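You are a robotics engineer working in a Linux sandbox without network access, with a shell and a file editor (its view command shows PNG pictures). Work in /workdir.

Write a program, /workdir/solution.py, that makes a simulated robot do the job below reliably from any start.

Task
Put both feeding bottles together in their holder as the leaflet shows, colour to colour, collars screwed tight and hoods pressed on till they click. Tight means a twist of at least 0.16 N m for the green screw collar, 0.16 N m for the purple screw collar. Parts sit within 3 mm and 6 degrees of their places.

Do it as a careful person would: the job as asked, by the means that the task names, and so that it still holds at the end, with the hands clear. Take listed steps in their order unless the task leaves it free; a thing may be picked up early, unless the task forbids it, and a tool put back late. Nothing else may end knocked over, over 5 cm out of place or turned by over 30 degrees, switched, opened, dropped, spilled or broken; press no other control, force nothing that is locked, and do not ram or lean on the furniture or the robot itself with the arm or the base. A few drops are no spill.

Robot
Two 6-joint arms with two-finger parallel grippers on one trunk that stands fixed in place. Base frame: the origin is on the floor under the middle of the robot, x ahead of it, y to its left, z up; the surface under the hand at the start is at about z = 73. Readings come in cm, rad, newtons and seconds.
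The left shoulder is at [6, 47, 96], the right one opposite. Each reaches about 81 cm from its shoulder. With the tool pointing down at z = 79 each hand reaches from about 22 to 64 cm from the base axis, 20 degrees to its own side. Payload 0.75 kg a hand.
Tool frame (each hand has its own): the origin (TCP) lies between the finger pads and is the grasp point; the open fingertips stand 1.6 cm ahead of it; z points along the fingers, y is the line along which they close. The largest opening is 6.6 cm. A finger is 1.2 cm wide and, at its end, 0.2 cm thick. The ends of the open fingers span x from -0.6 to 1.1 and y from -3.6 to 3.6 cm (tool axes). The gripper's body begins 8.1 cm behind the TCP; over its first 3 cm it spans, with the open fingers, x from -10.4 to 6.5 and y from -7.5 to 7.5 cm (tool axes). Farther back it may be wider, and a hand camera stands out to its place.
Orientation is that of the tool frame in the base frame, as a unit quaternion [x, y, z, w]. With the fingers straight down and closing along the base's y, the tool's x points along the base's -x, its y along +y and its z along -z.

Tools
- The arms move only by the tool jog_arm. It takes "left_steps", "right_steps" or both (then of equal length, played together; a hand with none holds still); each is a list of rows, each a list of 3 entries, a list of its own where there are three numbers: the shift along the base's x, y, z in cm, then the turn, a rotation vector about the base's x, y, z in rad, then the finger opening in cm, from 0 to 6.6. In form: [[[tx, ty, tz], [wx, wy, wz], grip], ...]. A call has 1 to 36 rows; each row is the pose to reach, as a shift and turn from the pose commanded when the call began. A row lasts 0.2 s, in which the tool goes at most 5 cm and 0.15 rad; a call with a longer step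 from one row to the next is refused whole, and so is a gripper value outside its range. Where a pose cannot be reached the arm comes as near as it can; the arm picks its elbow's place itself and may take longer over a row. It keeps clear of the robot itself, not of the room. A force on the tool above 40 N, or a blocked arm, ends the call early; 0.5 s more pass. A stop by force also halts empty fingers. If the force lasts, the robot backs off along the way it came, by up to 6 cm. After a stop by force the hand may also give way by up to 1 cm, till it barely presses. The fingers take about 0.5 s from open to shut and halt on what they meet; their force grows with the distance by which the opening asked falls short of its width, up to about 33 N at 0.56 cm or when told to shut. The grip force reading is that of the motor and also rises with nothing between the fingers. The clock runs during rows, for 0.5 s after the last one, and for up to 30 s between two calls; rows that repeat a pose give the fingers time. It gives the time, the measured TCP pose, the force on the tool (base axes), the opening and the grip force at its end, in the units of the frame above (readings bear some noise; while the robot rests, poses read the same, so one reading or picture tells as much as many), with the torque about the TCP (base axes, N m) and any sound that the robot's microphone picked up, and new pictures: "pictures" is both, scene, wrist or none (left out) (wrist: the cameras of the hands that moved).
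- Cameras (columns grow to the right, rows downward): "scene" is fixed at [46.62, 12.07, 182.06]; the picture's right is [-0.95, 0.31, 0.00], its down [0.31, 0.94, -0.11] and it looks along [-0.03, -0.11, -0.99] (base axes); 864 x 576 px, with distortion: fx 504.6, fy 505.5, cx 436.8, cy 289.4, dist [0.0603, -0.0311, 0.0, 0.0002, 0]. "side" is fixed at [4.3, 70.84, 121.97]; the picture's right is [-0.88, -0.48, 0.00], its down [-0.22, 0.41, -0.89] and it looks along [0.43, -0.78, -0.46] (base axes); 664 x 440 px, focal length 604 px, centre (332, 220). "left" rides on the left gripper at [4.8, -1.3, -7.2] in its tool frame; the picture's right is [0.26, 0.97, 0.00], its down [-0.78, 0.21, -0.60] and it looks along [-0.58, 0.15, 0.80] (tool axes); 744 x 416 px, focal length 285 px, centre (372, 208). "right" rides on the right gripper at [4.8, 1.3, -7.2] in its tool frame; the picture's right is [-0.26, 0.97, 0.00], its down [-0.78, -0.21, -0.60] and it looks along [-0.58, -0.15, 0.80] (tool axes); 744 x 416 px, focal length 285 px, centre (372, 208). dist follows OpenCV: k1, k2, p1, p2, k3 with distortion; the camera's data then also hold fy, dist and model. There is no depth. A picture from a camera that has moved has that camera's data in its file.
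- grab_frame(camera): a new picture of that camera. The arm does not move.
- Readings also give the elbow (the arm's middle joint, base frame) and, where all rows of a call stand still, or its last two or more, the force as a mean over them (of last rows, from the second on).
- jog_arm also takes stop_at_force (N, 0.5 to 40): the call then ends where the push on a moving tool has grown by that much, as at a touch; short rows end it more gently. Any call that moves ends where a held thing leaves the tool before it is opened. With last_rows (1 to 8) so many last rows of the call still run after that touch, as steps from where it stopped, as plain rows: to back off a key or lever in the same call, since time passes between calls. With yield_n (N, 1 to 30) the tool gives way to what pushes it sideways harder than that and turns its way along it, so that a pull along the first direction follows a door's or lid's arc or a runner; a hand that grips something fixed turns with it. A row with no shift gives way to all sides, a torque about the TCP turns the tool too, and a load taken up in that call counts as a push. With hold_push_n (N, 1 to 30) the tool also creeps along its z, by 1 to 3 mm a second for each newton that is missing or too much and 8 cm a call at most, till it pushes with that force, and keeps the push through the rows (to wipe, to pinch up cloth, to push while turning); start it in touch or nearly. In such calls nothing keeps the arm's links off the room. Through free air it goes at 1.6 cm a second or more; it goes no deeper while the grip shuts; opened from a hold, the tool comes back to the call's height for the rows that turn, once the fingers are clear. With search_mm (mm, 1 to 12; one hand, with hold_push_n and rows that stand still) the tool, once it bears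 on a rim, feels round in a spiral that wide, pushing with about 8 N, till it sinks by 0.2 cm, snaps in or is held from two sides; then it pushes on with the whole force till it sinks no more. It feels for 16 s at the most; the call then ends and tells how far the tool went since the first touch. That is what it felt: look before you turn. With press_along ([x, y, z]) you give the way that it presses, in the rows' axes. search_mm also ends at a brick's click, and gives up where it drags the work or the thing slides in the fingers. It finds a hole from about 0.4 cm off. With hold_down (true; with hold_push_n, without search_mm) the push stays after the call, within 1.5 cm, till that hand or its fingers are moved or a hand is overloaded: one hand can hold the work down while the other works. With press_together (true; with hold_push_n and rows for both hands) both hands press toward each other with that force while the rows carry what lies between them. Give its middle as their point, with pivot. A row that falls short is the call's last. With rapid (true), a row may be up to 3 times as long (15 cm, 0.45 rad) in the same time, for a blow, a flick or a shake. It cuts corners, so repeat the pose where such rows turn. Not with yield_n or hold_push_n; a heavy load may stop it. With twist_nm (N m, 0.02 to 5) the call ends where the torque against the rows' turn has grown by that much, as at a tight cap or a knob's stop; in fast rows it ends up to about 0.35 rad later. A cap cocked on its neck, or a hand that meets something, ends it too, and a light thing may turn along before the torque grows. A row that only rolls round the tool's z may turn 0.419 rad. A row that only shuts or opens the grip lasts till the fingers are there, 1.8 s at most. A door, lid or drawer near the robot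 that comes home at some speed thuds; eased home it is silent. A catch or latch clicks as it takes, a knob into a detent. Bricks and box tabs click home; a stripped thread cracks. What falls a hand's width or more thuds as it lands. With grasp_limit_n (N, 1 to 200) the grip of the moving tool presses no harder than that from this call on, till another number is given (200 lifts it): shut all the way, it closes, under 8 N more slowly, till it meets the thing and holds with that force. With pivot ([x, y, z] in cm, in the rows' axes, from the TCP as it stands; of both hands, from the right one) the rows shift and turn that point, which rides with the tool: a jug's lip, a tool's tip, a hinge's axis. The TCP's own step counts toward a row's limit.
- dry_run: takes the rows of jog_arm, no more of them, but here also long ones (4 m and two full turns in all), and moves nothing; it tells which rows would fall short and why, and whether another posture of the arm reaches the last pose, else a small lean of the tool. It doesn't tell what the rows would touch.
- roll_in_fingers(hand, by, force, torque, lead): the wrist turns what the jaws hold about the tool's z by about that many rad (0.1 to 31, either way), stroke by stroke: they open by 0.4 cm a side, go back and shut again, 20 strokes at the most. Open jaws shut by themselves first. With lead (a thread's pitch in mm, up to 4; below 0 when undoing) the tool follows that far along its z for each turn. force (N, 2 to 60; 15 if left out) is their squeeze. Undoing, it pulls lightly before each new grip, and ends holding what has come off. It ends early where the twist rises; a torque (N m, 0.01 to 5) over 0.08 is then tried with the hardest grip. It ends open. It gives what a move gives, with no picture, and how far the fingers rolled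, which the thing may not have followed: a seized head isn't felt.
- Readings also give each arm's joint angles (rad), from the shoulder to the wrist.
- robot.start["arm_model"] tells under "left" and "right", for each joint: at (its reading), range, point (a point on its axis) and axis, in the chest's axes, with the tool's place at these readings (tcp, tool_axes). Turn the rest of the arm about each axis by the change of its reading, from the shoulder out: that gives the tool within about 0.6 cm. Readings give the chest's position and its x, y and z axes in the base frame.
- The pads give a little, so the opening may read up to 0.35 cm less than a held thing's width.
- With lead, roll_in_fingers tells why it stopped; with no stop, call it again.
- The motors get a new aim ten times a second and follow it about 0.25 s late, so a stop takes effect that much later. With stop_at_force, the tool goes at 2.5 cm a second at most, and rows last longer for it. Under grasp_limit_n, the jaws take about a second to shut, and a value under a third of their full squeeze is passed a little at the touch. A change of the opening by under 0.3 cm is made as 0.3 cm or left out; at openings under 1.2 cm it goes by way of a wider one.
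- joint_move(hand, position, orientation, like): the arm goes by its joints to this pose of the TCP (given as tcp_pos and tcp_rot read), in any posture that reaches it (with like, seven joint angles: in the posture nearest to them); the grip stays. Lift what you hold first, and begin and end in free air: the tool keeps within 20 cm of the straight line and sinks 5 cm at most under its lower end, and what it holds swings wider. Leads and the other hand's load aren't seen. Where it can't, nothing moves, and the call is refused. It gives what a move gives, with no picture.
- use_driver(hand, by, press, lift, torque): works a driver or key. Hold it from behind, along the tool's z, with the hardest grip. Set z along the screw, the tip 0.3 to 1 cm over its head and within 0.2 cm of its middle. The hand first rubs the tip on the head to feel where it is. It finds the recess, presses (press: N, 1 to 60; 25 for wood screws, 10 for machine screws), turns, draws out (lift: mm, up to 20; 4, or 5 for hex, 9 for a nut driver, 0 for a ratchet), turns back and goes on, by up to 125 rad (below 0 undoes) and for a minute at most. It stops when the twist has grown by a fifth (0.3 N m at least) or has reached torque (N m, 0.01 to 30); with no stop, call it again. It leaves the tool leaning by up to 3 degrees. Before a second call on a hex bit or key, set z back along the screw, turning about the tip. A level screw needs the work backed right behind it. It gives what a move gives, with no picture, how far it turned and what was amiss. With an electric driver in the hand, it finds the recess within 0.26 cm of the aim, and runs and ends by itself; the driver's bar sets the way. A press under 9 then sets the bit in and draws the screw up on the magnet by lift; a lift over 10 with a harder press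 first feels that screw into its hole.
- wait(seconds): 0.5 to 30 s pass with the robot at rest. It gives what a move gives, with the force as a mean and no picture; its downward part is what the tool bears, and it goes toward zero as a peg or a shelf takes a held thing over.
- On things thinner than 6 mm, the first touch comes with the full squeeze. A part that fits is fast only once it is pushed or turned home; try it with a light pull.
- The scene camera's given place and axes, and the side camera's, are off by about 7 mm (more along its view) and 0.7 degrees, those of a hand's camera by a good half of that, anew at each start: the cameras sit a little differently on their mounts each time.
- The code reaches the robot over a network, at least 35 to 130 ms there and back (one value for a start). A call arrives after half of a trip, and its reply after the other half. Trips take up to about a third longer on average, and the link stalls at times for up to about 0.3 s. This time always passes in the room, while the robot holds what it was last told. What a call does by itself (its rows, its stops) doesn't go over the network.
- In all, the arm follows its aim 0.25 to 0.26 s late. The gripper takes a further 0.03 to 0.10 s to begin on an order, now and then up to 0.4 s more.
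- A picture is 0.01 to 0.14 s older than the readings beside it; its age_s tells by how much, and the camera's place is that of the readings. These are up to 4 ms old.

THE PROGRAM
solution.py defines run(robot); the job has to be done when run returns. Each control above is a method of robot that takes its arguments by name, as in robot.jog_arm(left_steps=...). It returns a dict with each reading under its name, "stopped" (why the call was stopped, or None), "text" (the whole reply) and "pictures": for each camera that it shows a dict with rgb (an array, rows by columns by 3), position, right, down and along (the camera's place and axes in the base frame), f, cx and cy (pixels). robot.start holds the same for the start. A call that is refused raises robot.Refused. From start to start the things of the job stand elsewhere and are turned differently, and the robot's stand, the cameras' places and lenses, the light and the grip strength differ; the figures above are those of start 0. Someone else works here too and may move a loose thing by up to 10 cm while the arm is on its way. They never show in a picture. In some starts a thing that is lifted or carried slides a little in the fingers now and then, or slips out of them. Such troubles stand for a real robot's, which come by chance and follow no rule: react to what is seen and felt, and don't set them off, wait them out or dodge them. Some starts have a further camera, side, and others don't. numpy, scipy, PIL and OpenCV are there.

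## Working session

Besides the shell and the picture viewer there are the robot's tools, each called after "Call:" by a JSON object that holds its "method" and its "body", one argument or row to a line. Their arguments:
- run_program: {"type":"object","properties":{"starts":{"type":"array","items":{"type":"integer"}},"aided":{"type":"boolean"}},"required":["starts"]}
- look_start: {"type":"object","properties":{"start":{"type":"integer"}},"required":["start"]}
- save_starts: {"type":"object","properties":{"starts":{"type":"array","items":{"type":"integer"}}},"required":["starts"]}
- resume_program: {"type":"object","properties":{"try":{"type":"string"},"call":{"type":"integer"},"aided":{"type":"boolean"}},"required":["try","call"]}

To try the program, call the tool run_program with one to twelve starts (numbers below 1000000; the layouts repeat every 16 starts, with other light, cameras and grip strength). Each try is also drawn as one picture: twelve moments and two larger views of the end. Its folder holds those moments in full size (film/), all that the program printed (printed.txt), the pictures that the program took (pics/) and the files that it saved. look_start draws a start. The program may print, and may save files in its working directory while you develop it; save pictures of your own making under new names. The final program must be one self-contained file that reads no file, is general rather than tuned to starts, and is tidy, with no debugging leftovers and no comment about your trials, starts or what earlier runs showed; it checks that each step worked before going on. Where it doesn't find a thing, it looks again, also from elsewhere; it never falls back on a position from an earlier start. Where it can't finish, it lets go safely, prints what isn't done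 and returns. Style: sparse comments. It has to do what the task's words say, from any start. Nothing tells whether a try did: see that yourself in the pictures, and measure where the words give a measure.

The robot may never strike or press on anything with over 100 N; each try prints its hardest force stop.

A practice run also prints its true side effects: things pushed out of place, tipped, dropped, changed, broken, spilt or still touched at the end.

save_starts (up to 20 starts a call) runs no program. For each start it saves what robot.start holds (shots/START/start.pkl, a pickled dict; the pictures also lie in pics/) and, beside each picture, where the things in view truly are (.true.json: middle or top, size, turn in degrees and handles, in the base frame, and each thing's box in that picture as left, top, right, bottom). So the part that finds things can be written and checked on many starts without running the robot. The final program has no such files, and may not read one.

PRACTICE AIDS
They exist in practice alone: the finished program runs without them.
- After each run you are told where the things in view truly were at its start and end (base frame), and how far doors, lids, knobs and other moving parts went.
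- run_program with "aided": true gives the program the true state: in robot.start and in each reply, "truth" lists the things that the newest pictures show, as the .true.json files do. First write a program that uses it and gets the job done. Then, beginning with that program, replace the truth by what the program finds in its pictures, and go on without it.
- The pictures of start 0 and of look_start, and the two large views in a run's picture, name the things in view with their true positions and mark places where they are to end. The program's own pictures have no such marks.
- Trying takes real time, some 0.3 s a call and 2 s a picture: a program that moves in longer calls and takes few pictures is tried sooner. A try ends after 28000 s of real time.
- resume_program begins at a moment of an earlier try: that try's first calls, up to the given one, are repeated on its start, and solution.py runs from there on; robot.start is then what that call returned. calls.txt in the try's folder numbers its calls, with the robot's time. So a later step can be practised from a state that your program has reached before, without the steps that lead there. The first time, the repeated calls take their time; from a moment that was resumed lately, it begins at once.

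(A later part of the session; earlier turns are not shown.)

View /tmp/s.png

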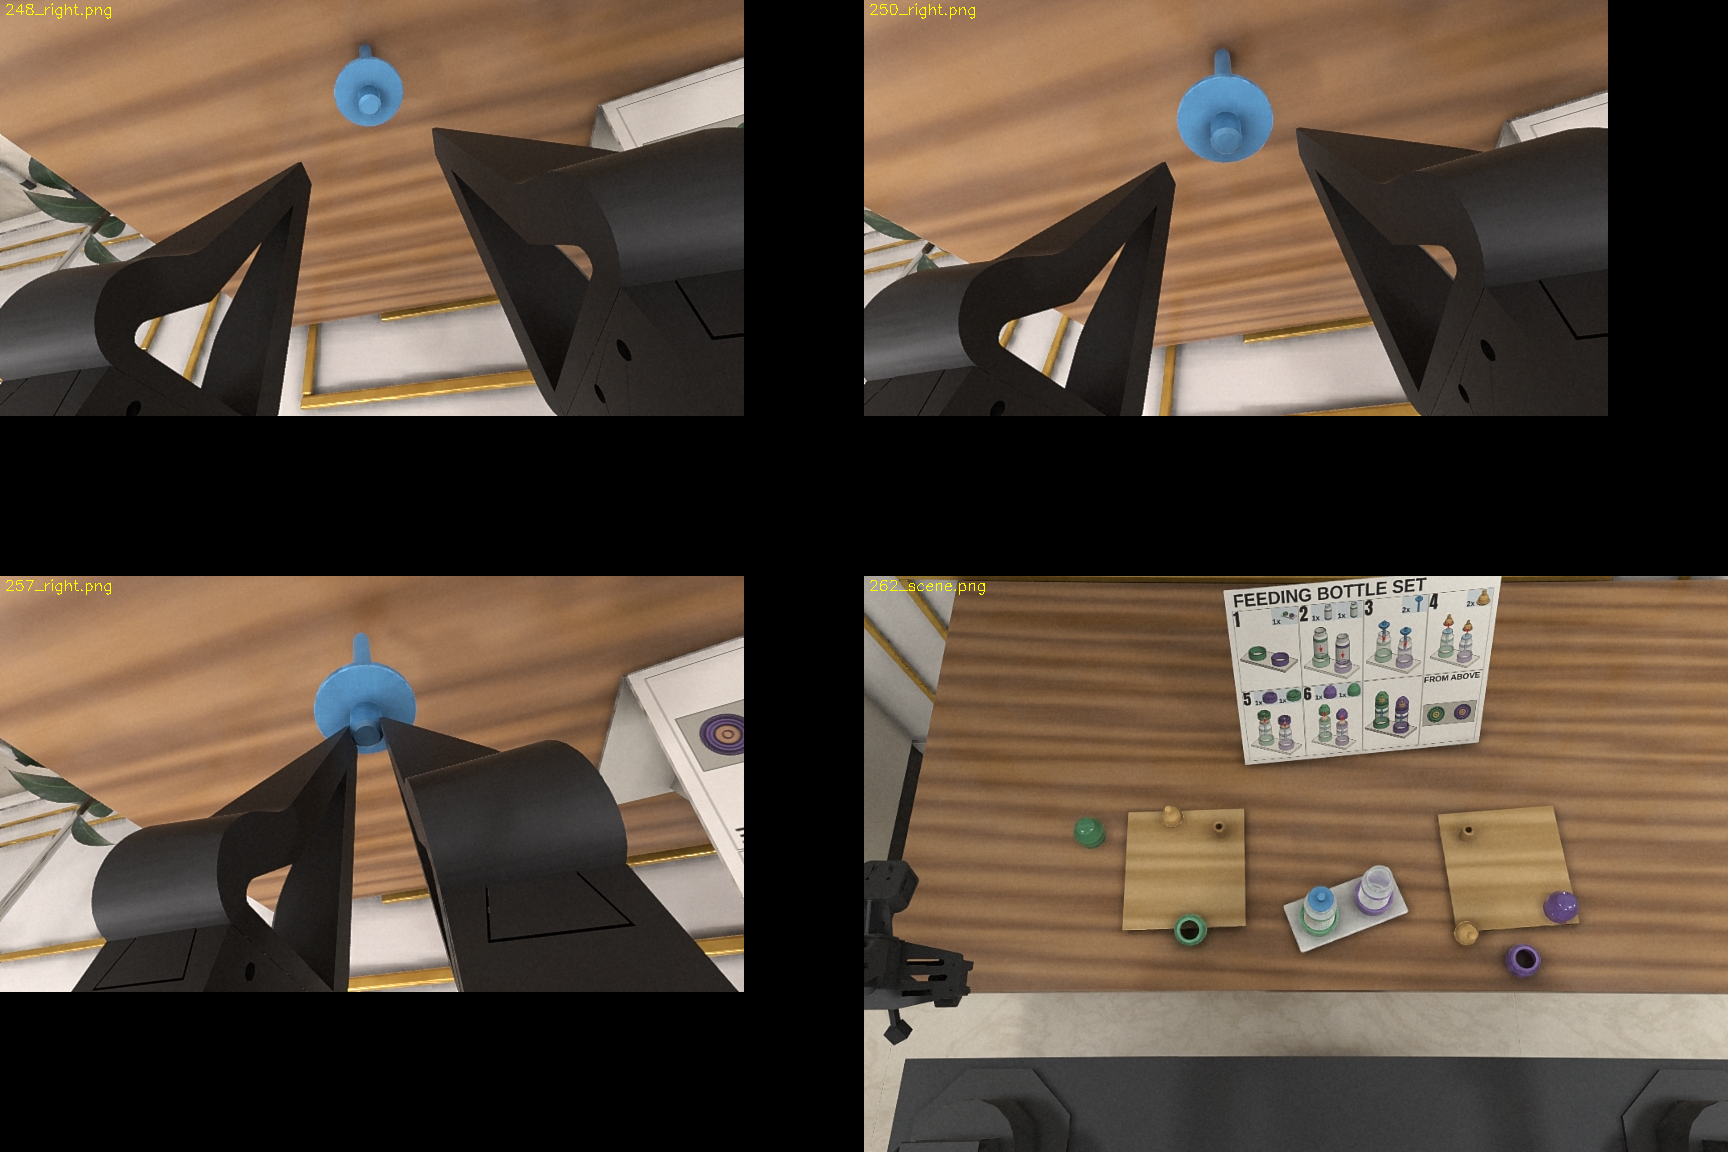

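```bash
cd /workdir; ls runs/052_start1057 runs/052_start1057/film; cmp solution.py dev/solution_052.py && echo restored
```

```text
runs/052_start1057:
calls.txt
film
film.png
pics
printed.txt
solution.py

runs/052_start1057/film:
00_0s.png
01_71s.png
02_154s.png
03_285s.png
04_475s.png
05_575s.png
06_693s.png
07_840s.png
08_948s.png
09_1004s.png
10_1107s.png
11_1200s.png
restored
```

View /workdir/runs/052_start1057/film.png

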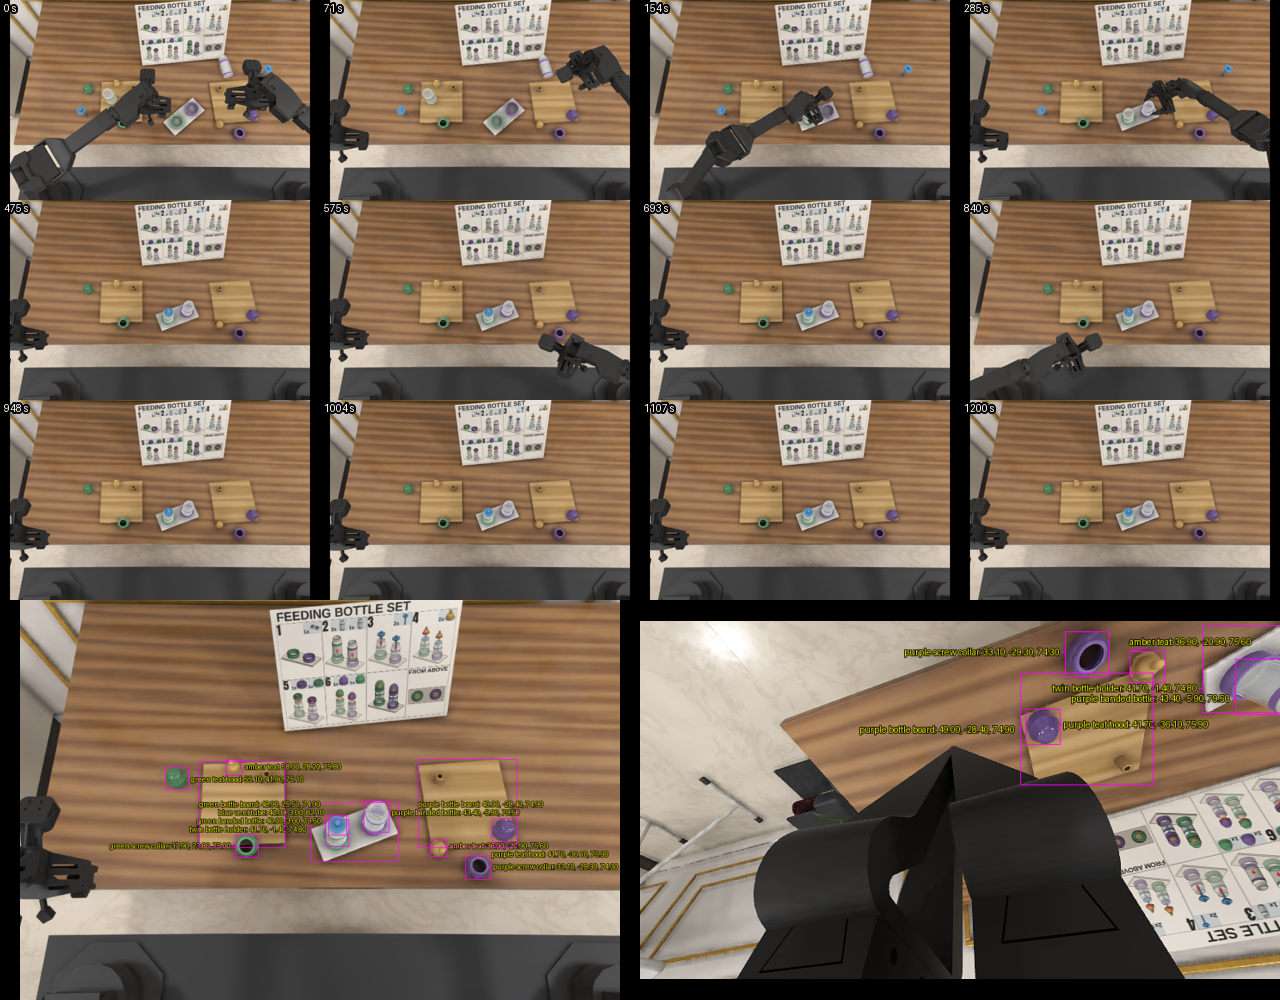

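```bash
cd /workdir && cmp solution.py dev/solution_052.py
```

```text
(no output)
```

Call:
{"method": "run_program", "body": {
  "starts": [1068,1069,1070,1071,1072,1073,1074,1075,1076,1077,1078,1079]
}}

```text
start 1068: the program ran to its end; ended at 909 s after 578 calls; force stops 0; side effects: none; picture: runs/057_start1068/film.png
truly, at the start (base frame, cm): twin bottle holder middle [41.8, -1.7, 74.8], turned 9.0 degrees; green banded bottle middle [37.6, 22.2, 79.2], turned -117.0 degrees; blue vent tube middle [29.6, 25.9, 77.4], turned 124.0 degrees; amber teat middle [52.5, 16.0, 75.8], turned 110.0 degrees; purple banded bottle middle [61.4, -45.3, 78.4], turned 52.0 degrees; blue vent tube middle [50.5, -30.0, 78.2], turned -90.0 degrees; amber teat middle [32.8, -21.8, 75.0], turned 178.0 degrees; green screw collar middle [50.5, 37.0, 74.3], turned -168.0 degrees; green teat hood middle [30.0, 17.0, 75.1], turned 90.0 degrees; purple screw collar middle [32.5, -34.2, 74.8], turned -34.0 degrees; purple teat hood middle [45.2, -44.9, 75.9], turned 16.0 degrees; purple bottle board middle [44.5, -36.0, 74.9], turned -90.0 degrees; green bottle board middle [43.5, 22.0, 74.9], turned -90.0 degrees
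truly, at the end (base frame, cm): twin bottle holder middle [40.4, -1.6, 74.8], turned -71.0 degrees; green banded bottle middle [38.9, 2.9, 79.5], turned 57.0 degrees; blue vent tube middle [38.9, 3.0, 82.1], turned -33.0 degrees; amber teat middle [38.9, 3.0, 87.2], turned -95.0 degrees; purple banded bottle middle [42.0, -6.2, 79.5], turned 41.0 degrees; blue vent tube middle [42.1, -6.2, 82.1], turned -117.0 degrees; amber teat middle [42.1, -6.3, 87.2], turned 61.0 degrees; green screw collar middle [38.9, 2.9, 85.0], turned -167.0 degrees; green teat hood middle [38.9, 2.9, 88.0], turned -101.0 degrees; purple screw collar middle [42.0, -6.2, 85.0], turned 3.0 degrees; purple teat hood middle [42.0, -6.2, 88.0], turned 81.0 degrees; purple bottle board middle [44.5, -36.0, 74.9], turned -90.0 degrees; green bottle board middle [43.5, 22.0, 74.9], turned -90.0 degrees

start 1069: the program ran to its end; ended at 898 s after 600 calls; force stops 0; side effects: none; picture: runs/057_start1069/film.png
truly, at the start (base frame, cm): twin bottle holder middle [49.5, -4.4, 74.8], turned -114.0 degrees; green banded bottle middle [57.5, 36.7, 78.4], turned -176.0 degrees; blue vent tube middle [57.4, 24.0, 78.2], turned -141.0 degrees; amber teat middle [38.9, 15.2, 75.8], turned 121.0 degrees; purple banded bottle middle [61.5, -38.3, 79.2], turned 151.0 degrees; blue vent tube middle [34.5, -28.6, 77.4], turned 149.0 degrees; amber teat middle [61.9, -49.7, 75.0], turned -4.0 degrees; green screw collar middle [49.9, 28.2, 75.1], turned -52.0 degrees; green teat hood middle [39.0, 33.2, 75.6], turned -145.0 degrees; purple screw collar middle [55.1, -33.2, 75.1], turned 104.0 degrees; purple teat hood middle [34.1, -38.3, 75.1], turned 67.0 degrees;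 purple bottle board middle [55.2, -31.9, 74.9], turned -120.0 degrees; green bottle board middle [48.5, 22.0, 74.9], turned -90.0 degrees
truly, at the end (base frame, cm): twin bottle holder middle [42.2, 0.3, 74.8], turned -94.0 degrees; green banded bottle middle [42.6, 5.1, 79.5], turned 94.0 degrees; blue vent tube middle [42.6, 5.0, 82.1], turned 147.0 degrees; amber teat middle [42.6, 5.0, 87.2], turned 85.0 degrees; purple banded bottle middle [41.9, -4.4, 79.5], turned 69.0 degrees; blue vent tube middle [41.8, -4.4, 82.1], turned 37.0 degrees; amber teat middle [41.8, -4.4, 87.2], turned -92.0 degrees; green screw collar middle [42.6, 5.1, 85.0], turned 43.0 degrees; green teat hood middle [42.6, 5.1, 88.0], turned -49.0 degrees; purple screw collar middle [41.9, -4.4, 85.0], turned -140.0 degrees; purple teat hood middle [41.9, -4.4, 88.0], turned -132.0 degrees

start 1070: the program ran to its end; ended at 908 s after 580 calls; force stops 0; side effects: none; picture: runs/057_start1070/film.png
truly, at the start (base frame, cm): twin bottle holder middle [44.6, -9.7, 74.8], turned -169.0 degrees; green banded bottle middle [55.0, 18.8, 79.2], turned -98.0 degrees; blue vent tube middle [41.2, 31.8, 77.4], turned 137.0 degrees; amber teat middle [53.9, 31.2, 75.0], turned -94.0 degrees; purple banded bottle middle [63.3, -42.5, 78.4], turned 154.0 degrees; blue vent tube middle [52.1, -55.7, 77.4], turned 48.0 degrees; amber teat middle [34.0, -30.2, 75.0], turned -51.0 degrees; green screw collar middle [56.4, 10.7, 75.1], turned -157.0 degrees; green teat hood middle [44.7, 14.4, 75.9], turned 51.0 degrees; purple screw collar middle [34.6, -42.2, 74.3], turned -113.0 degrees; purple teat hood middle [55.2, -44.7, 75.9], turned -153.0 degrees;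 purple bottle board middle [49.5, -41.0, 74.9], turned -90.0 degrees; green bottle board middle [48.4, 14.7, 74.9], turned -98.0 degrees
truly, at the end (base frame, cm): twin bottle holder middle [43.2, -6.5, 74.8], turned -49.0 degrees; green banded bottle middle [40.1, -2.9, 79.5], turned -168.0 degrees; blue vent tube middle [40.0, -2.8, 82.1], turned 170.0 degrees; amber teat middle [40.0, -2.8, 87.2], turned -109.0 degrees; purple banded bottle middle [46.4, -10.1, 79.5], turned 165.0 degrees; blue vent tube middle [46.3, -10.2, 82.1], turned 73.0 degrees; amber teat middle [46.3, -10.2, 87.2], turned -117.0 degrees; green screw collar middle [40.1, -2.9, 85.0], turned -60.0 degrees; green teat hood middle [40.1, -2.9, 88.0], turned 79.0 degrees; purple screw collar middle [46.4, -10.1, 85.0], turned -66.0 degrees; purple teat hood middle [46.4, -10.1, 88.0], turned -100.0 degrees; purple bottle board middle [49.5, -41.0, 74.9], turned -90.0 degrees

start 1071: the program ran to its end; ended at 920 s after 601 calls; force stops 0; side effects: none; picture: runs/057_start1071/film.png
truly, at the start (base frame, cm): twin bottle holder middle [40.2, -1.8, 74.8], turned -76.0 degrees; green banded bottle middle [54.1, 41.5, 79.2], turned -13.0 degrees; blue vent tube middle [54.5, 26.0, 78.2], turned -90.0 degrees; amber teat middle [46.5, 30.9, 75.8], turned 109.0 degrees; purple banded bottle middle [50.9, -27.3, 79.2], turned -72.0 degrees; blue vent tube middle [53.2, -19.7, 78.2], turned -171.0 degrees; amber teat middle [44.3, -19.9, 75.8], turned -21.0 degrees; green screw collar middle [34.7, 28.3, 74.3], turned -62.0 degrees; green teat hood middle [35.7, 44.7, 75.1], turned 138.0 degrees; purple screw collar middle [34.1, -23.1, 74.3], turned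 110.0 degrees; purple teat hood middle [63.8, -26.8, 75.1], turned 78.0 degrees; purple bottle board middle [49.5, -26.0, 74.9], turned -90.0 degrees
truly, at the end (base frame, cm): twin bottle holder middle [40.2, -1.8, 74.8], turned -76.0 degrees; green banded bottle middle [39.0, 2.8, 79.5], turned -135.0 degrees; blue vent tube middle [39.0, 2.9, 82.1], turned -130.0 degrees; amber teat middle [39.0, 2.9, 87.2], turned 73.0 degrees; purple banded bottle middle [41.4, -6.5, 79.5], turned -79.0 degrees; blue vent tube middle [41.3, -6.5, 82.1], turned -176.0 degrees; amber teat middle [41.3, -6.5, 87.2], turned -31.0 degrees; green screw collar middle [39.0, 2.8, 85.0], turned -57.0 degrees; green teat hood middle [39.0, 2.8, 88.0], turned -50.0 degrees; purple screw collar middle [41.4, -6.5, 85.0], turned -131.0 degrees; purple teat hood middle [41.4, -6.5, 88.0], turned 132.0 degrees; green bottle board middle [48.5, 32.0, 74.9], turned -90.0 degrees

start 1072: the program ran to its end; ended at 836 s after 545 calls; force stops 0; side effects: none; picture: runs/057_start1072/film.png
truly, at the start (base frame, cm): twin bottle holder middle [41.1, -13.9, 74.8], turned -23.0 degrees; green banded bottle middle [56.8, 31.3, 79.2], turned 62.0 degrees; blue vent tube middle [43.9, 36.9, 77.4], turned 20.0 degrees; amber teat middle [56.2, 20.0, 75.8], turned 104.0 degrees; purple banded bottle middle [54.0, -40.2, 79.2], turned 28.0 degrees; blue vent tube middle [35.1, -25.4, 77.4], turned -7.0 degrees; amber teat middle [51.3, -28.0, 75.8], turned 159.0 degrees; green screw collar middle [38.7, 22.6, 75.1], turned 10.0 degrees; green teat hood middle [46.0, 28.5, 75.9], turned -90.0 degrees; purple screw collar middle [48.5, -46.1, 75.1], turned -119.0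 degrees; purple teat hood middle [40.8, -42.3, 75.6], turned 108.0 degrees; purple bottle board middle [54.4, -38.4, 74.9], turned -113.0 degrees; green bottle board middle [48.5, 22.0, 74.9], turned -90.0 degrees
truly, at the end (base frame, cm): twin bottle holder middle [42.5, -0.3, 74.8], turned -83.0 degrees; green banded bottle middle [42.0, 4.5, 79.5], turned -17.0 degrees; blue vent tube middle [41.9, 4.5, 82.1], turned -41.0 degrees; amber teat middle [41.9, 4.4, 87.2], turned 84.0 degrees; purple banded bottle middle [43.2, -5.0, 79.5], turned 77.0 degrees; blue vent tube middle [43.1, -5.1, 82.1], turned 10.0 degrees; amber teat middle [43.1, -5.1, 87.2], turned -172.0 degrees; green screw collar middle [42.0, 4.5, 85.0], turned 117.0 degrees; green teat hood middle [42.0, 4.5, 88.0], turned -142.0 degrees; purple screw collar middle [43.2, -5.0, 85.0], turned 124.0 degrees; purple teat hood middle [43.2, -5.0, 88.0], turned 26.0 degrees; purple bottle board middle [54.5, -38.4, 74.9], turned -113.0 degrees

start 1073: the program ran to its end; ended at 971 s after 627 calls; force stops 0; side effects: none; picture: runs/057_start1073/film.png
truly, at the start (base frame, cm): twin bottle holder middle [41.4, -4.6, 74.8], turned -50.0 degrees; green banded bottle middle [49.3, 30.1, 79.2], turned -50.0 degrees; blue vent tube middle [42.2, 42.0, 77.4], turned 108.0 degrees; amber teat middle [58.0, 28.2, 75.8], turned -7.0 degrees; purple banded bottle middle [66.7, -25.8, 75.5], turned 101.0 degrees; blue vent tube middle [63.0, -44.4, 77.4], turned 100.0 degrees; amber teat middle [36.9, -20.9, 75.6], turned -91.0 degrees; green screw collar middle [37.9, 23.8, 75.0], turned -17.0 degrees; green teat hood middle [55.1, 41.9, 75.1], turned 128.0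 degrees; purple screw collar middle [33.1, -29.3, 74.3], turned 165.0 degrees; purple teat hood middle [41.7, -36.1, 75.9], turned 125.0 degrees; purple bottle board middle [49.0, -28.4, 74.9], turned -85.0 degrees; green bottle board middle [48.9, 25.5, 74.9], turned -88.0 degrees
truly, at the end (base frame, cm): twin bottle holder middle [41.5, -1.5, 74.8], turned -69.0 degrees; green banded bottle middle [39.8, 3.0, 79.5], turned -105.0 degrees; blue vent tube middle [39.8, 3.0, 82.1], turned 49.0 degrees; amber teat middle [39.8, 3.0, 87.2], turned -68.0 degrees; purple banded bottle middle [43.2, -5.9, 79.5], turned 84.0 degrees; blue vent tube middle [43.3, -6.0, 82.1], turned 37.0 degrees; amber teat middle [43.3, -6.0, 87.2], turned 23.0 degrees; green screw collar middle [39.8, 3.0, 85.0], turned -171.0 degrees; green teat hood middle [39.8, 3.0, 88.0], turned 66.0 degrees; purple screw collar middle [43.2, -5.9, 85.0], turned 88.0 degrees; purple teat hood middle [43.2, -5.9, 88.0], turned 164.0 degrees; purple bottle board middle [49.0, -28.4, 74.9], turned -85.0 degrees

start 1074: the program ran to its end; ended at 889 s after 559 calls; force stops 0; side effects: none; picture: runs/057_start1074/film.png
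truly, at the start (base frame, cm): twin bottle holder middle [52.7, -7.1, 74.8], turned 158.0 degrees; green banded bottle middle [51.1, 21.2, 79.2], turned -176.0 degrees; blue vent tube middle [42.2, 18.7, 78.2], turned -155.0 degrees; amber teat middle [40.1, 11.2, 75.8], turned 41.0 degrees; purple banded bottle middle [65.4, -46.6, 78.4], turned 173.0 degrees; blue vent tube middle [54.7, -21.4, 77.4], turned 19.0 degrees; amber teat middle [35.3, -21.6, 75.0], turned -72.0 degrees; green screw collar middle [52.2, 35.4, 74.3], turned 13.0 degrees; green teat hood middle [42.2, 36.5, 75.1], turned -16.0 degrees; purple screw collar middle [47.7, -38.7, 75.1], turned 101.0 degrees; purple teat hood middle [36.7, -44.4, 75.6], turned -16.0 degrees; purple bottle board middle [49.5, -36.0, 74.9], turned -90.0 degrees; green bottle board middle [48.3, 17.4, 74.9], turned -96.0 degrees
truly, at the end (base frame, cm): twin bottle holder middle [42.2, -5.5, 74.8], turned -51.0 degrees; green banded bottle middle [39.3, -1.7, 79.5], turned 40.0 degrees; blue vent tube middle [39.2, -1.7, 82.1], turned 73.0 degrees; amber teat middle [39.2, -1.7, 87.2], turned 14.0 degrees; purple banded bottle middle [45.2, -9.2, 79.5], turned -168.0 degrees; blue vent tube middle [45.1, -9.1, 82.1], turned 12.0 degrees; amber teat middle [45.1, -9.2, 87.2], turned 10.0 degrees; green screw collar middle [39.3, -1.7, 85.0], turned 121.0 degrees; green teat hood middle [39.3, -1.7, 88.0], turned 50.0 degrees; purple screw collar middle [45.2, -9.2, 85.0], turned 21.0 degrees; purple teat hood middle [45.2, -9.2, 88.0], turned 129.0 degrees; purple bottle board middle [49.5, -36.0, 74.9], turned -90.0 degrees

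start 1075: the program ran to its end; ended at 1049 s after 648 calls; force stops 0; side effects: none; picture: runs/057_start1075/film.png
truly, at the start (base frame, cm): twin bottle holder middle [45.3, -13.5, 74.8], turned 148.0 degrees; green banded bottle middle [57.5, 20.7, 79.2], turned 60.0 degrees; blue vent tube middle [35.2, 11.0, 77.4], turned 139.0 degrees; amber teat middle [35.1, 31.1, 75.0], turned 42.0 degrees; purple banded bottle middle [65.7, -39.8, 78.4], turned -178.0 degrees; blue vent tube middle [54.6, -31.3, 78.2], turned -30.0 degrees; amber teat middle [33.8, -31.9, 75.0], turned 154.0 degrees; green screw collar middle [52.6, 31.1, 74.3], turned -177.0 degrees; green teat hood middle [43.6, 31.0, 75.1], turned -65.0 degrees; purple screw collar middle [36.3, -40.7, 74.3], turned -112.0 degrees; purple teat hood middle [39.2, -49.5, 75.7], turned -136.0 degrees; purple bottle board middle [50.0, -40.7, 74.9], turned -87.0 degrees; green bottle board middle [49.2, 16.2, 74.9], turned -89.0 degrees
truly, at the end (base frame, cm): twin bottle holder middle [42.4, -6.0, 74.8], turned -52.0 degrees; green banded bottle middle [39.5, -2.2, 79.5], turned -3.0 degrees; blue vent tube middle [39.4, -2.3, 82.1], turned 153.0 degrees; amber teat middle [39.4, -2.3, 87.2], turned -172.0 degrees; purple banded bottle middle [45.4, -9.7, 79.5], turned -118.0 degrees; blue vent tube middle [45.4, -9.8, 82.1], turned -13.0 degrees; amber teat middle [45.4, -9.8, 87.2], turned -83.0 degrees; green screw collar middle [39.5, -2.2, 85.0], turned 46.0 degrees; green teat hood middle [39.5, -2.2, 88.0], turned 4.0 degrees; purple screw collar middle [45.4, -9.7, 85.0], turned -21.0 degrees; purple teat hood middle [45.4, -9.7, 88.0], turned 125.0 degrees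; purple bottle board middle [50.0, -40.7, 74.9], turned -87.0 degrees

start 1076: the program ran to its end; ended at 1022 s after 668 calls; force stops 0; side effects: none; picture: runs/057_start1076/film.png
truly, at the start (base frame, cm): twin bottle holder middle [45.3, -6.0, 74.8], turned -120.0 degrees; green banded bottle middle [58.8, 22.1, 79.2], turned 15.0 degrees; blue vent tube middle [60.5, 16.1, 78.2], turned -82.0 degrees; amber teat middle [46.8, 17.0, 75.8], turned 124.0 degrees; purple banded bottle middle [68.0, -46.5, 75.5], turned -101.0 degrees; blue vent tube middle [56.7, -29.8, 78.2], turned -111.0 degrees; amber teat middle [41.7, -21.1, 75.0], turned 169.0 degrees; green screw collar middle [58.7, 33.4, 74.8], turned 10.0 degrees; green teat hood middle [43.6, 26.5, 75.9], turned -62.0 degrees; purple screw collar middle [40.0, -34.8, 75.1], turned 107.0 degrees; purple teat hood middle [48.6, -43.7, 75.9], turned 150.0 degrees; purple bottle board middle [50.0, -38.5, 74.9], turned -97.0 degrees; green bottle board middle [53.7, 21.2, 74.9], turned -82.0 degrees
truly, at the end (base frame, cm): twin bottle holder middle [47.0, -12.0, 74.8], turned -69.0 degrees; green banded bottle middle [45.3, -7.5, 79.5], turned -139.0 degrees; blue vent tube middle [45.3, -7.6, 82.1], turned 138.0 degrees; amber teat middle [45.3, -7.6, 87.2], turned -109.0 degrees; purple banded bottle middle [48.7, -16.4, 79.5], turned -99.0 degrees; blue vent tube middle [48.7, -16.4, 82.1], turned -98.0 degrees; amber teat middle [48.7, -16.4, 87.2], turned 169.0 degrees; green screw collar middle [45.3, -7.5, 85.0], turned -72.0 degrees; green teat hood middle [45.3, -7.5, 88.0], turned 167.0 degrees; purple screw collar middle [48.7, -16.4, 85.0], turned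 -50.0 degrees; purple teat hood middle [48.7, -16.4, 88.0], turned 169.0 degrees; purple bottle board middle [50.0, -38.5, 74.9], turned -97.0 degrees

start 1077: the program ran to its end; ended at 868 s after 558 calls; force stops 0; side effects: none; picture: runs/057_start1077/film.png
truly, at the start (base frame, cm): twin bottle holder middle [53.1, -10.4, 74.8], turned 118.0 degrees; green banded bottle middle [59.9, 23.7, 79.2], turned -141.0 degrees; blue vent tube middle [56.8, 32.7, 77.4], turned 110.0 degrees; amber teat middle [50.1, 30.8, 75.8], turned 162.0 degrees; purple banded bottle middle [61.0, -44.9, 79.2], turned 136.0 degrees; blue vent tube middle [39.4, -25.9, 77.4], turned 104.0 degrees; amber teat middle [53.5, -30.7, 75.8], turned 96.0 degrees; green screw collar middle [46.1, 19.0, 75.1], turned 2.0 degrees; green teat hood middle [63.6, 33.7, 75.6], turned 81.0 degrees; purple screw collar middle [51.8, -45.3, 75.1], turned -70.0 degrees; purple teat hood middle [70.5, -39.9, 75.1], turned -157.0 degrees; green bottle board middle [53.5, 22.0, 74.9], turned -90.0 degrees; purple bottle board middle [54.5, -36.0, 74.9], turned -90.0 degrees
truly, at the end (base frame, cm): twin bottle holder middle [41.0, 0.2, 74.8], turned -94.0 degrees; green banded bottle middle [41.3, 5.0, 79.5], turned 153.0 degrees; blue vent tube middle [41.3, 5.0, 82.1], turned 36.0 degrees; amber teat middle [41.3, 5.0, 87.2], turned 97.0 degrees; purple banded bottle middle [40.7, -4.6, 79.5], turned 83.0 degrees; blue vent tube middle [40.7, -4.6, 82.1], turned 4.0 degrees; amber teat middle [40.7, -4.6, 87.2], turned 4.0 degrees; green screw collar middle [41.3, 5.0, 85.0], turned 111.0 degrees; green teat hood middle [41.3, 5.0, 88.0], turned 2.0 degrees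; purple screw collar middle [40.7, -4.6, 85.0], turned 53.0 degrees; purple teat hood middle [40.7, -4.6, 88.0], turned -87.0 degrees

start 1078: the program ran to its end; ended at 993 s after 668 calls; force stops 0; side effects: none; picture: runs/057_start1078/film.png
truly, at the start (base frame, cm): twin bottle holder middle [41.2, -19.8, 74.8], turned -18.0 degrees; green banded bottle middle [54.5, 22.0, 79.2], turned -90.0 degrees; blue vent tube middle [56.9, 30.3, 77.4], turned 0.0 degrees; amber teat middle [47.4, 17.8, 75.8], turned -96.0 degrees; purple banded bottle middle [58.2, -37.7, 79.2], turned -113.0 degrees; blue vent tube middle [40.4, -32.2, 78.2], turned 156.0 degrees; amber teat middle [56.1, -55.8, 75.0], turned 105.0 degrees; green screw collar middle [41.8, 28.5, 74.8], turned -134.0 degrees; green teat hood middle [34.7, 16.1, 75.1], turned -79.0 degrees; purple screw collar middle [44.5, -47.4, 75.1], turned 7.0 degrees; purple teat hood middle [35.0, -44.2, 75.1], turned -80.0 degrees; purple bottle board middle [50.2, -40.7, 74.9], turned -89.0 degrees; green bottle board middle [48.5, 17.0, 74.9], turned -90.0 degrees
truly, at the end (base frame, cm): twin bottle holder middle [42.8, -6.3, 74.8], turned -47.0 degrees; green banded bottle middle [39.5, -2.8, 79.5], turned 84.0 degrees; blue vent tube middle [39.5, -2.7, 82.1], turned 173.0 degrees; amber teat middle [39.5, -2.8, 87.2], turned 60.0 degrees; purple banded bottle middle [46.1, -9.8, 79.5], turned 85.0 degrees; blue vent tube middle [46.2, -9.7, 82.1], turned -51.0 degrees; amber teat middle [46.1, -9.7, 87.2], turned -54.0 degrees; green screw collar middle [39.5, -2.8, 85.0], turned 103.0 degrees; green teat hood middle [39.5, -2.8, 88.0], turned 40.0 degrees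; purple screw collar middle [46.1, -9.8, 85.0], turned 9.0 degrees; purple teat hood middle [46.1, -9.8, 88.0], turned -172.0 degrees; purple bottle board middle [50.2, -40.7, 74.9], turned -89.0 degrees

start 1079: the program ran to its end; ended at 968 s after 642 calls; force stops 0; side effects: none; picture: runs/057_start1079/film.png
truly, at the start (base frame, cm): twin bottle holder middle [50.6, -10.1, 74.8], turned -92.0 degrees; green banded bottle middle [58.1, 13.4, 79.2], turned -92.0 degrees; blue vent tube middle [38.4, 30.7, 77.4], turned 96.0 degrees; amber teat middle [54.3, 20.9, 75.8], turned 8.0 degrees; purple banded bottle middle [54.7, -49.2, 79.2], turned 85.0 degrees; blue vent tube middle [55.6, -31.4, 78.2], turned 40.0 degrees; amber teat middle [33.5, -26.5, 75.0], turned 142.0 degrees; green screw collar middle [37.1, 14.1, 74.8], turned -14.0 degrees; green teat hood middle [51.9, 31.1, 75.1], turned -134.0 degrees; purple screw collar middle [65.9, -45.6, 74.3], turned -141.0 degrees; purple teat hood middle [34.4, -37.1, 75.1], turned -41.0 degrees; green bottle board middle [49.3, 15.1, 74.9], turned -94.0 degrees; purple bottle board middle [49.5, -41.0, 74.9], turned -90.0 degrees
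truly, at the end (base frame, cm): twin bottle holder middle [41.7, -7.2, 74.8], turned -65.0 degrees; green banded bottle middle [39.6, -2.8, 79.5], turned -178.0 degrees; blue vent tube middle [39.6, -2.7, 82.1], turned -98.0 degrees; amber teat middle [39.6, -2.8, 87.2], turned -97.0 degrees; purple banded bottle middle [43.6, -11.5, 79.5], turned 70.0 degrees; blue vent tube middle [43.6, -11.4, 82.1], turned -3.0 degrees; amber teat middle [43.6, -11.5, 87.2], turned 19.0 degrees; green screw collar middle [39.6, -2.8, 85.0], turned -147.0 degrees; green teat hood middle [39.6, -2.8, 88.0], turned 115.0 degrees; purple screw collar middle [43.6, -11.5, 85.0], turned -17.0 degrees; purple teat hood middle [43.6, -11.5, 88.0], turned -103.0 degrees; purple bottle board middle [49.5, -41.0, 74.9], turned -90.0 degrees
```

```bash
cd /workdir && wc -c runs/057_*/printed.txt; for d in runs/057_*; do cmp solution.py $d/solution.py || echo DIFF $d; done; grep -nE "open\(|pickle|truth|np\.load|imread|imwrite|print\(" solution.py
```

```text
0 runs/057_start1068/printed.txt
0 runs/057_start1069/printed.txt
0 runs/057_start1070/printed.txt
0 runs/057_start1071/printed.txt
0 runs/057_start1072/printed.txt
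0 runs/057_start1073/printed.txt
0 runs/057_start1074/printed.txt
0 runs/057_start1075/printed.txt
0 runs/057_start1076/printed.txt
0 runs/057_start1077/printed.txt
0 runs/057_start1078/printed.txt
0 runs/057_start1079/printed.txt
0 total
784:        return self.open(self.robot.grab_frame(camera=name)['pictures'][name], arm)
786:    def open(self, picture, arm):
1687:            print(f'Stopped because {trouble}. Not done:', ', '.join(f'{kind} ({colour} set)' for kind, colour in steps))
1691:            print(f'The hands are not clear because {trouble}.')
```

View /workdir/runs/057_start1073/film.png

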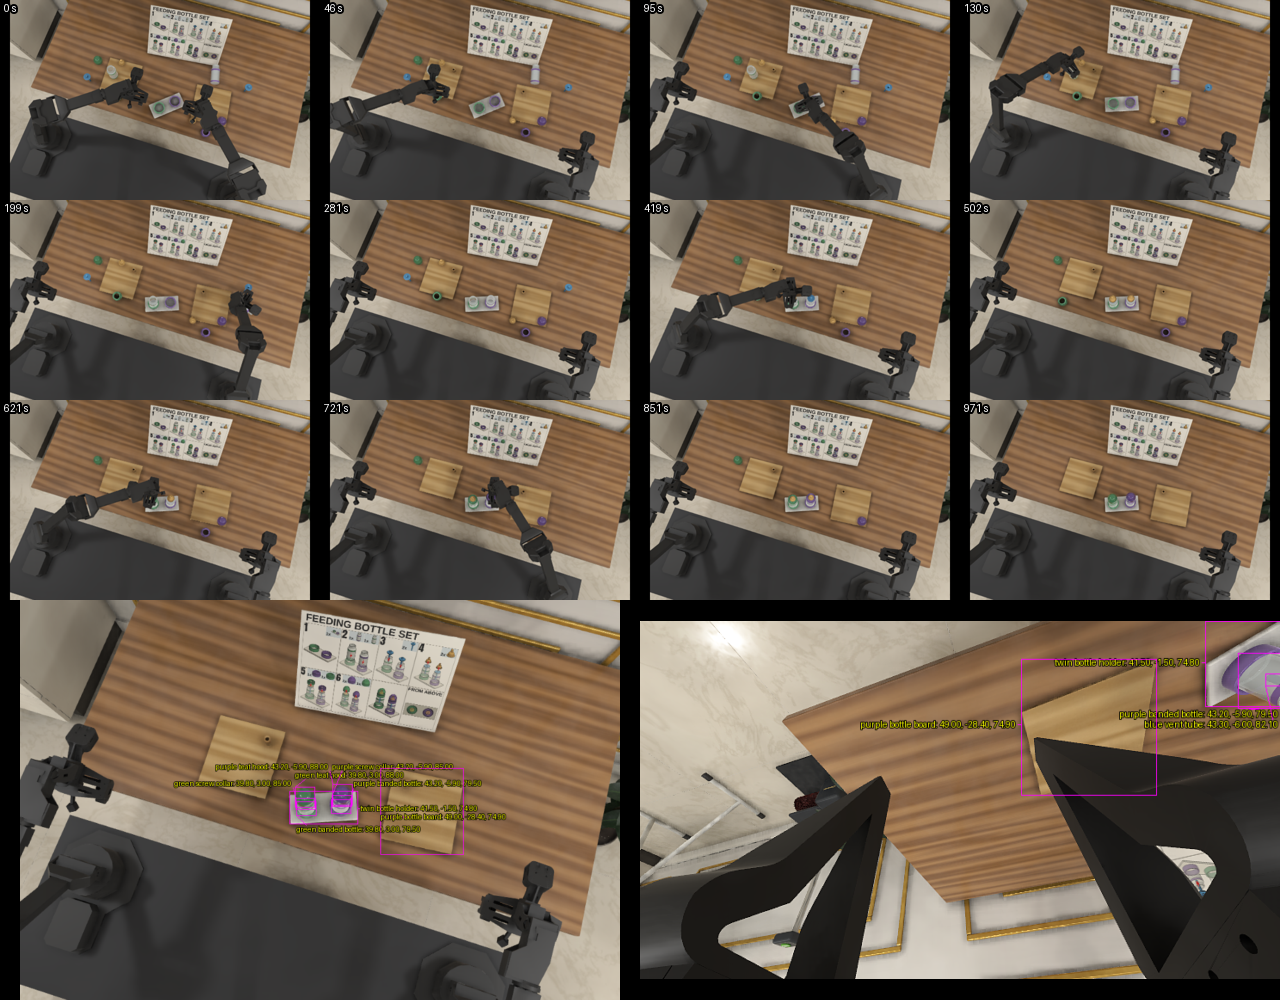

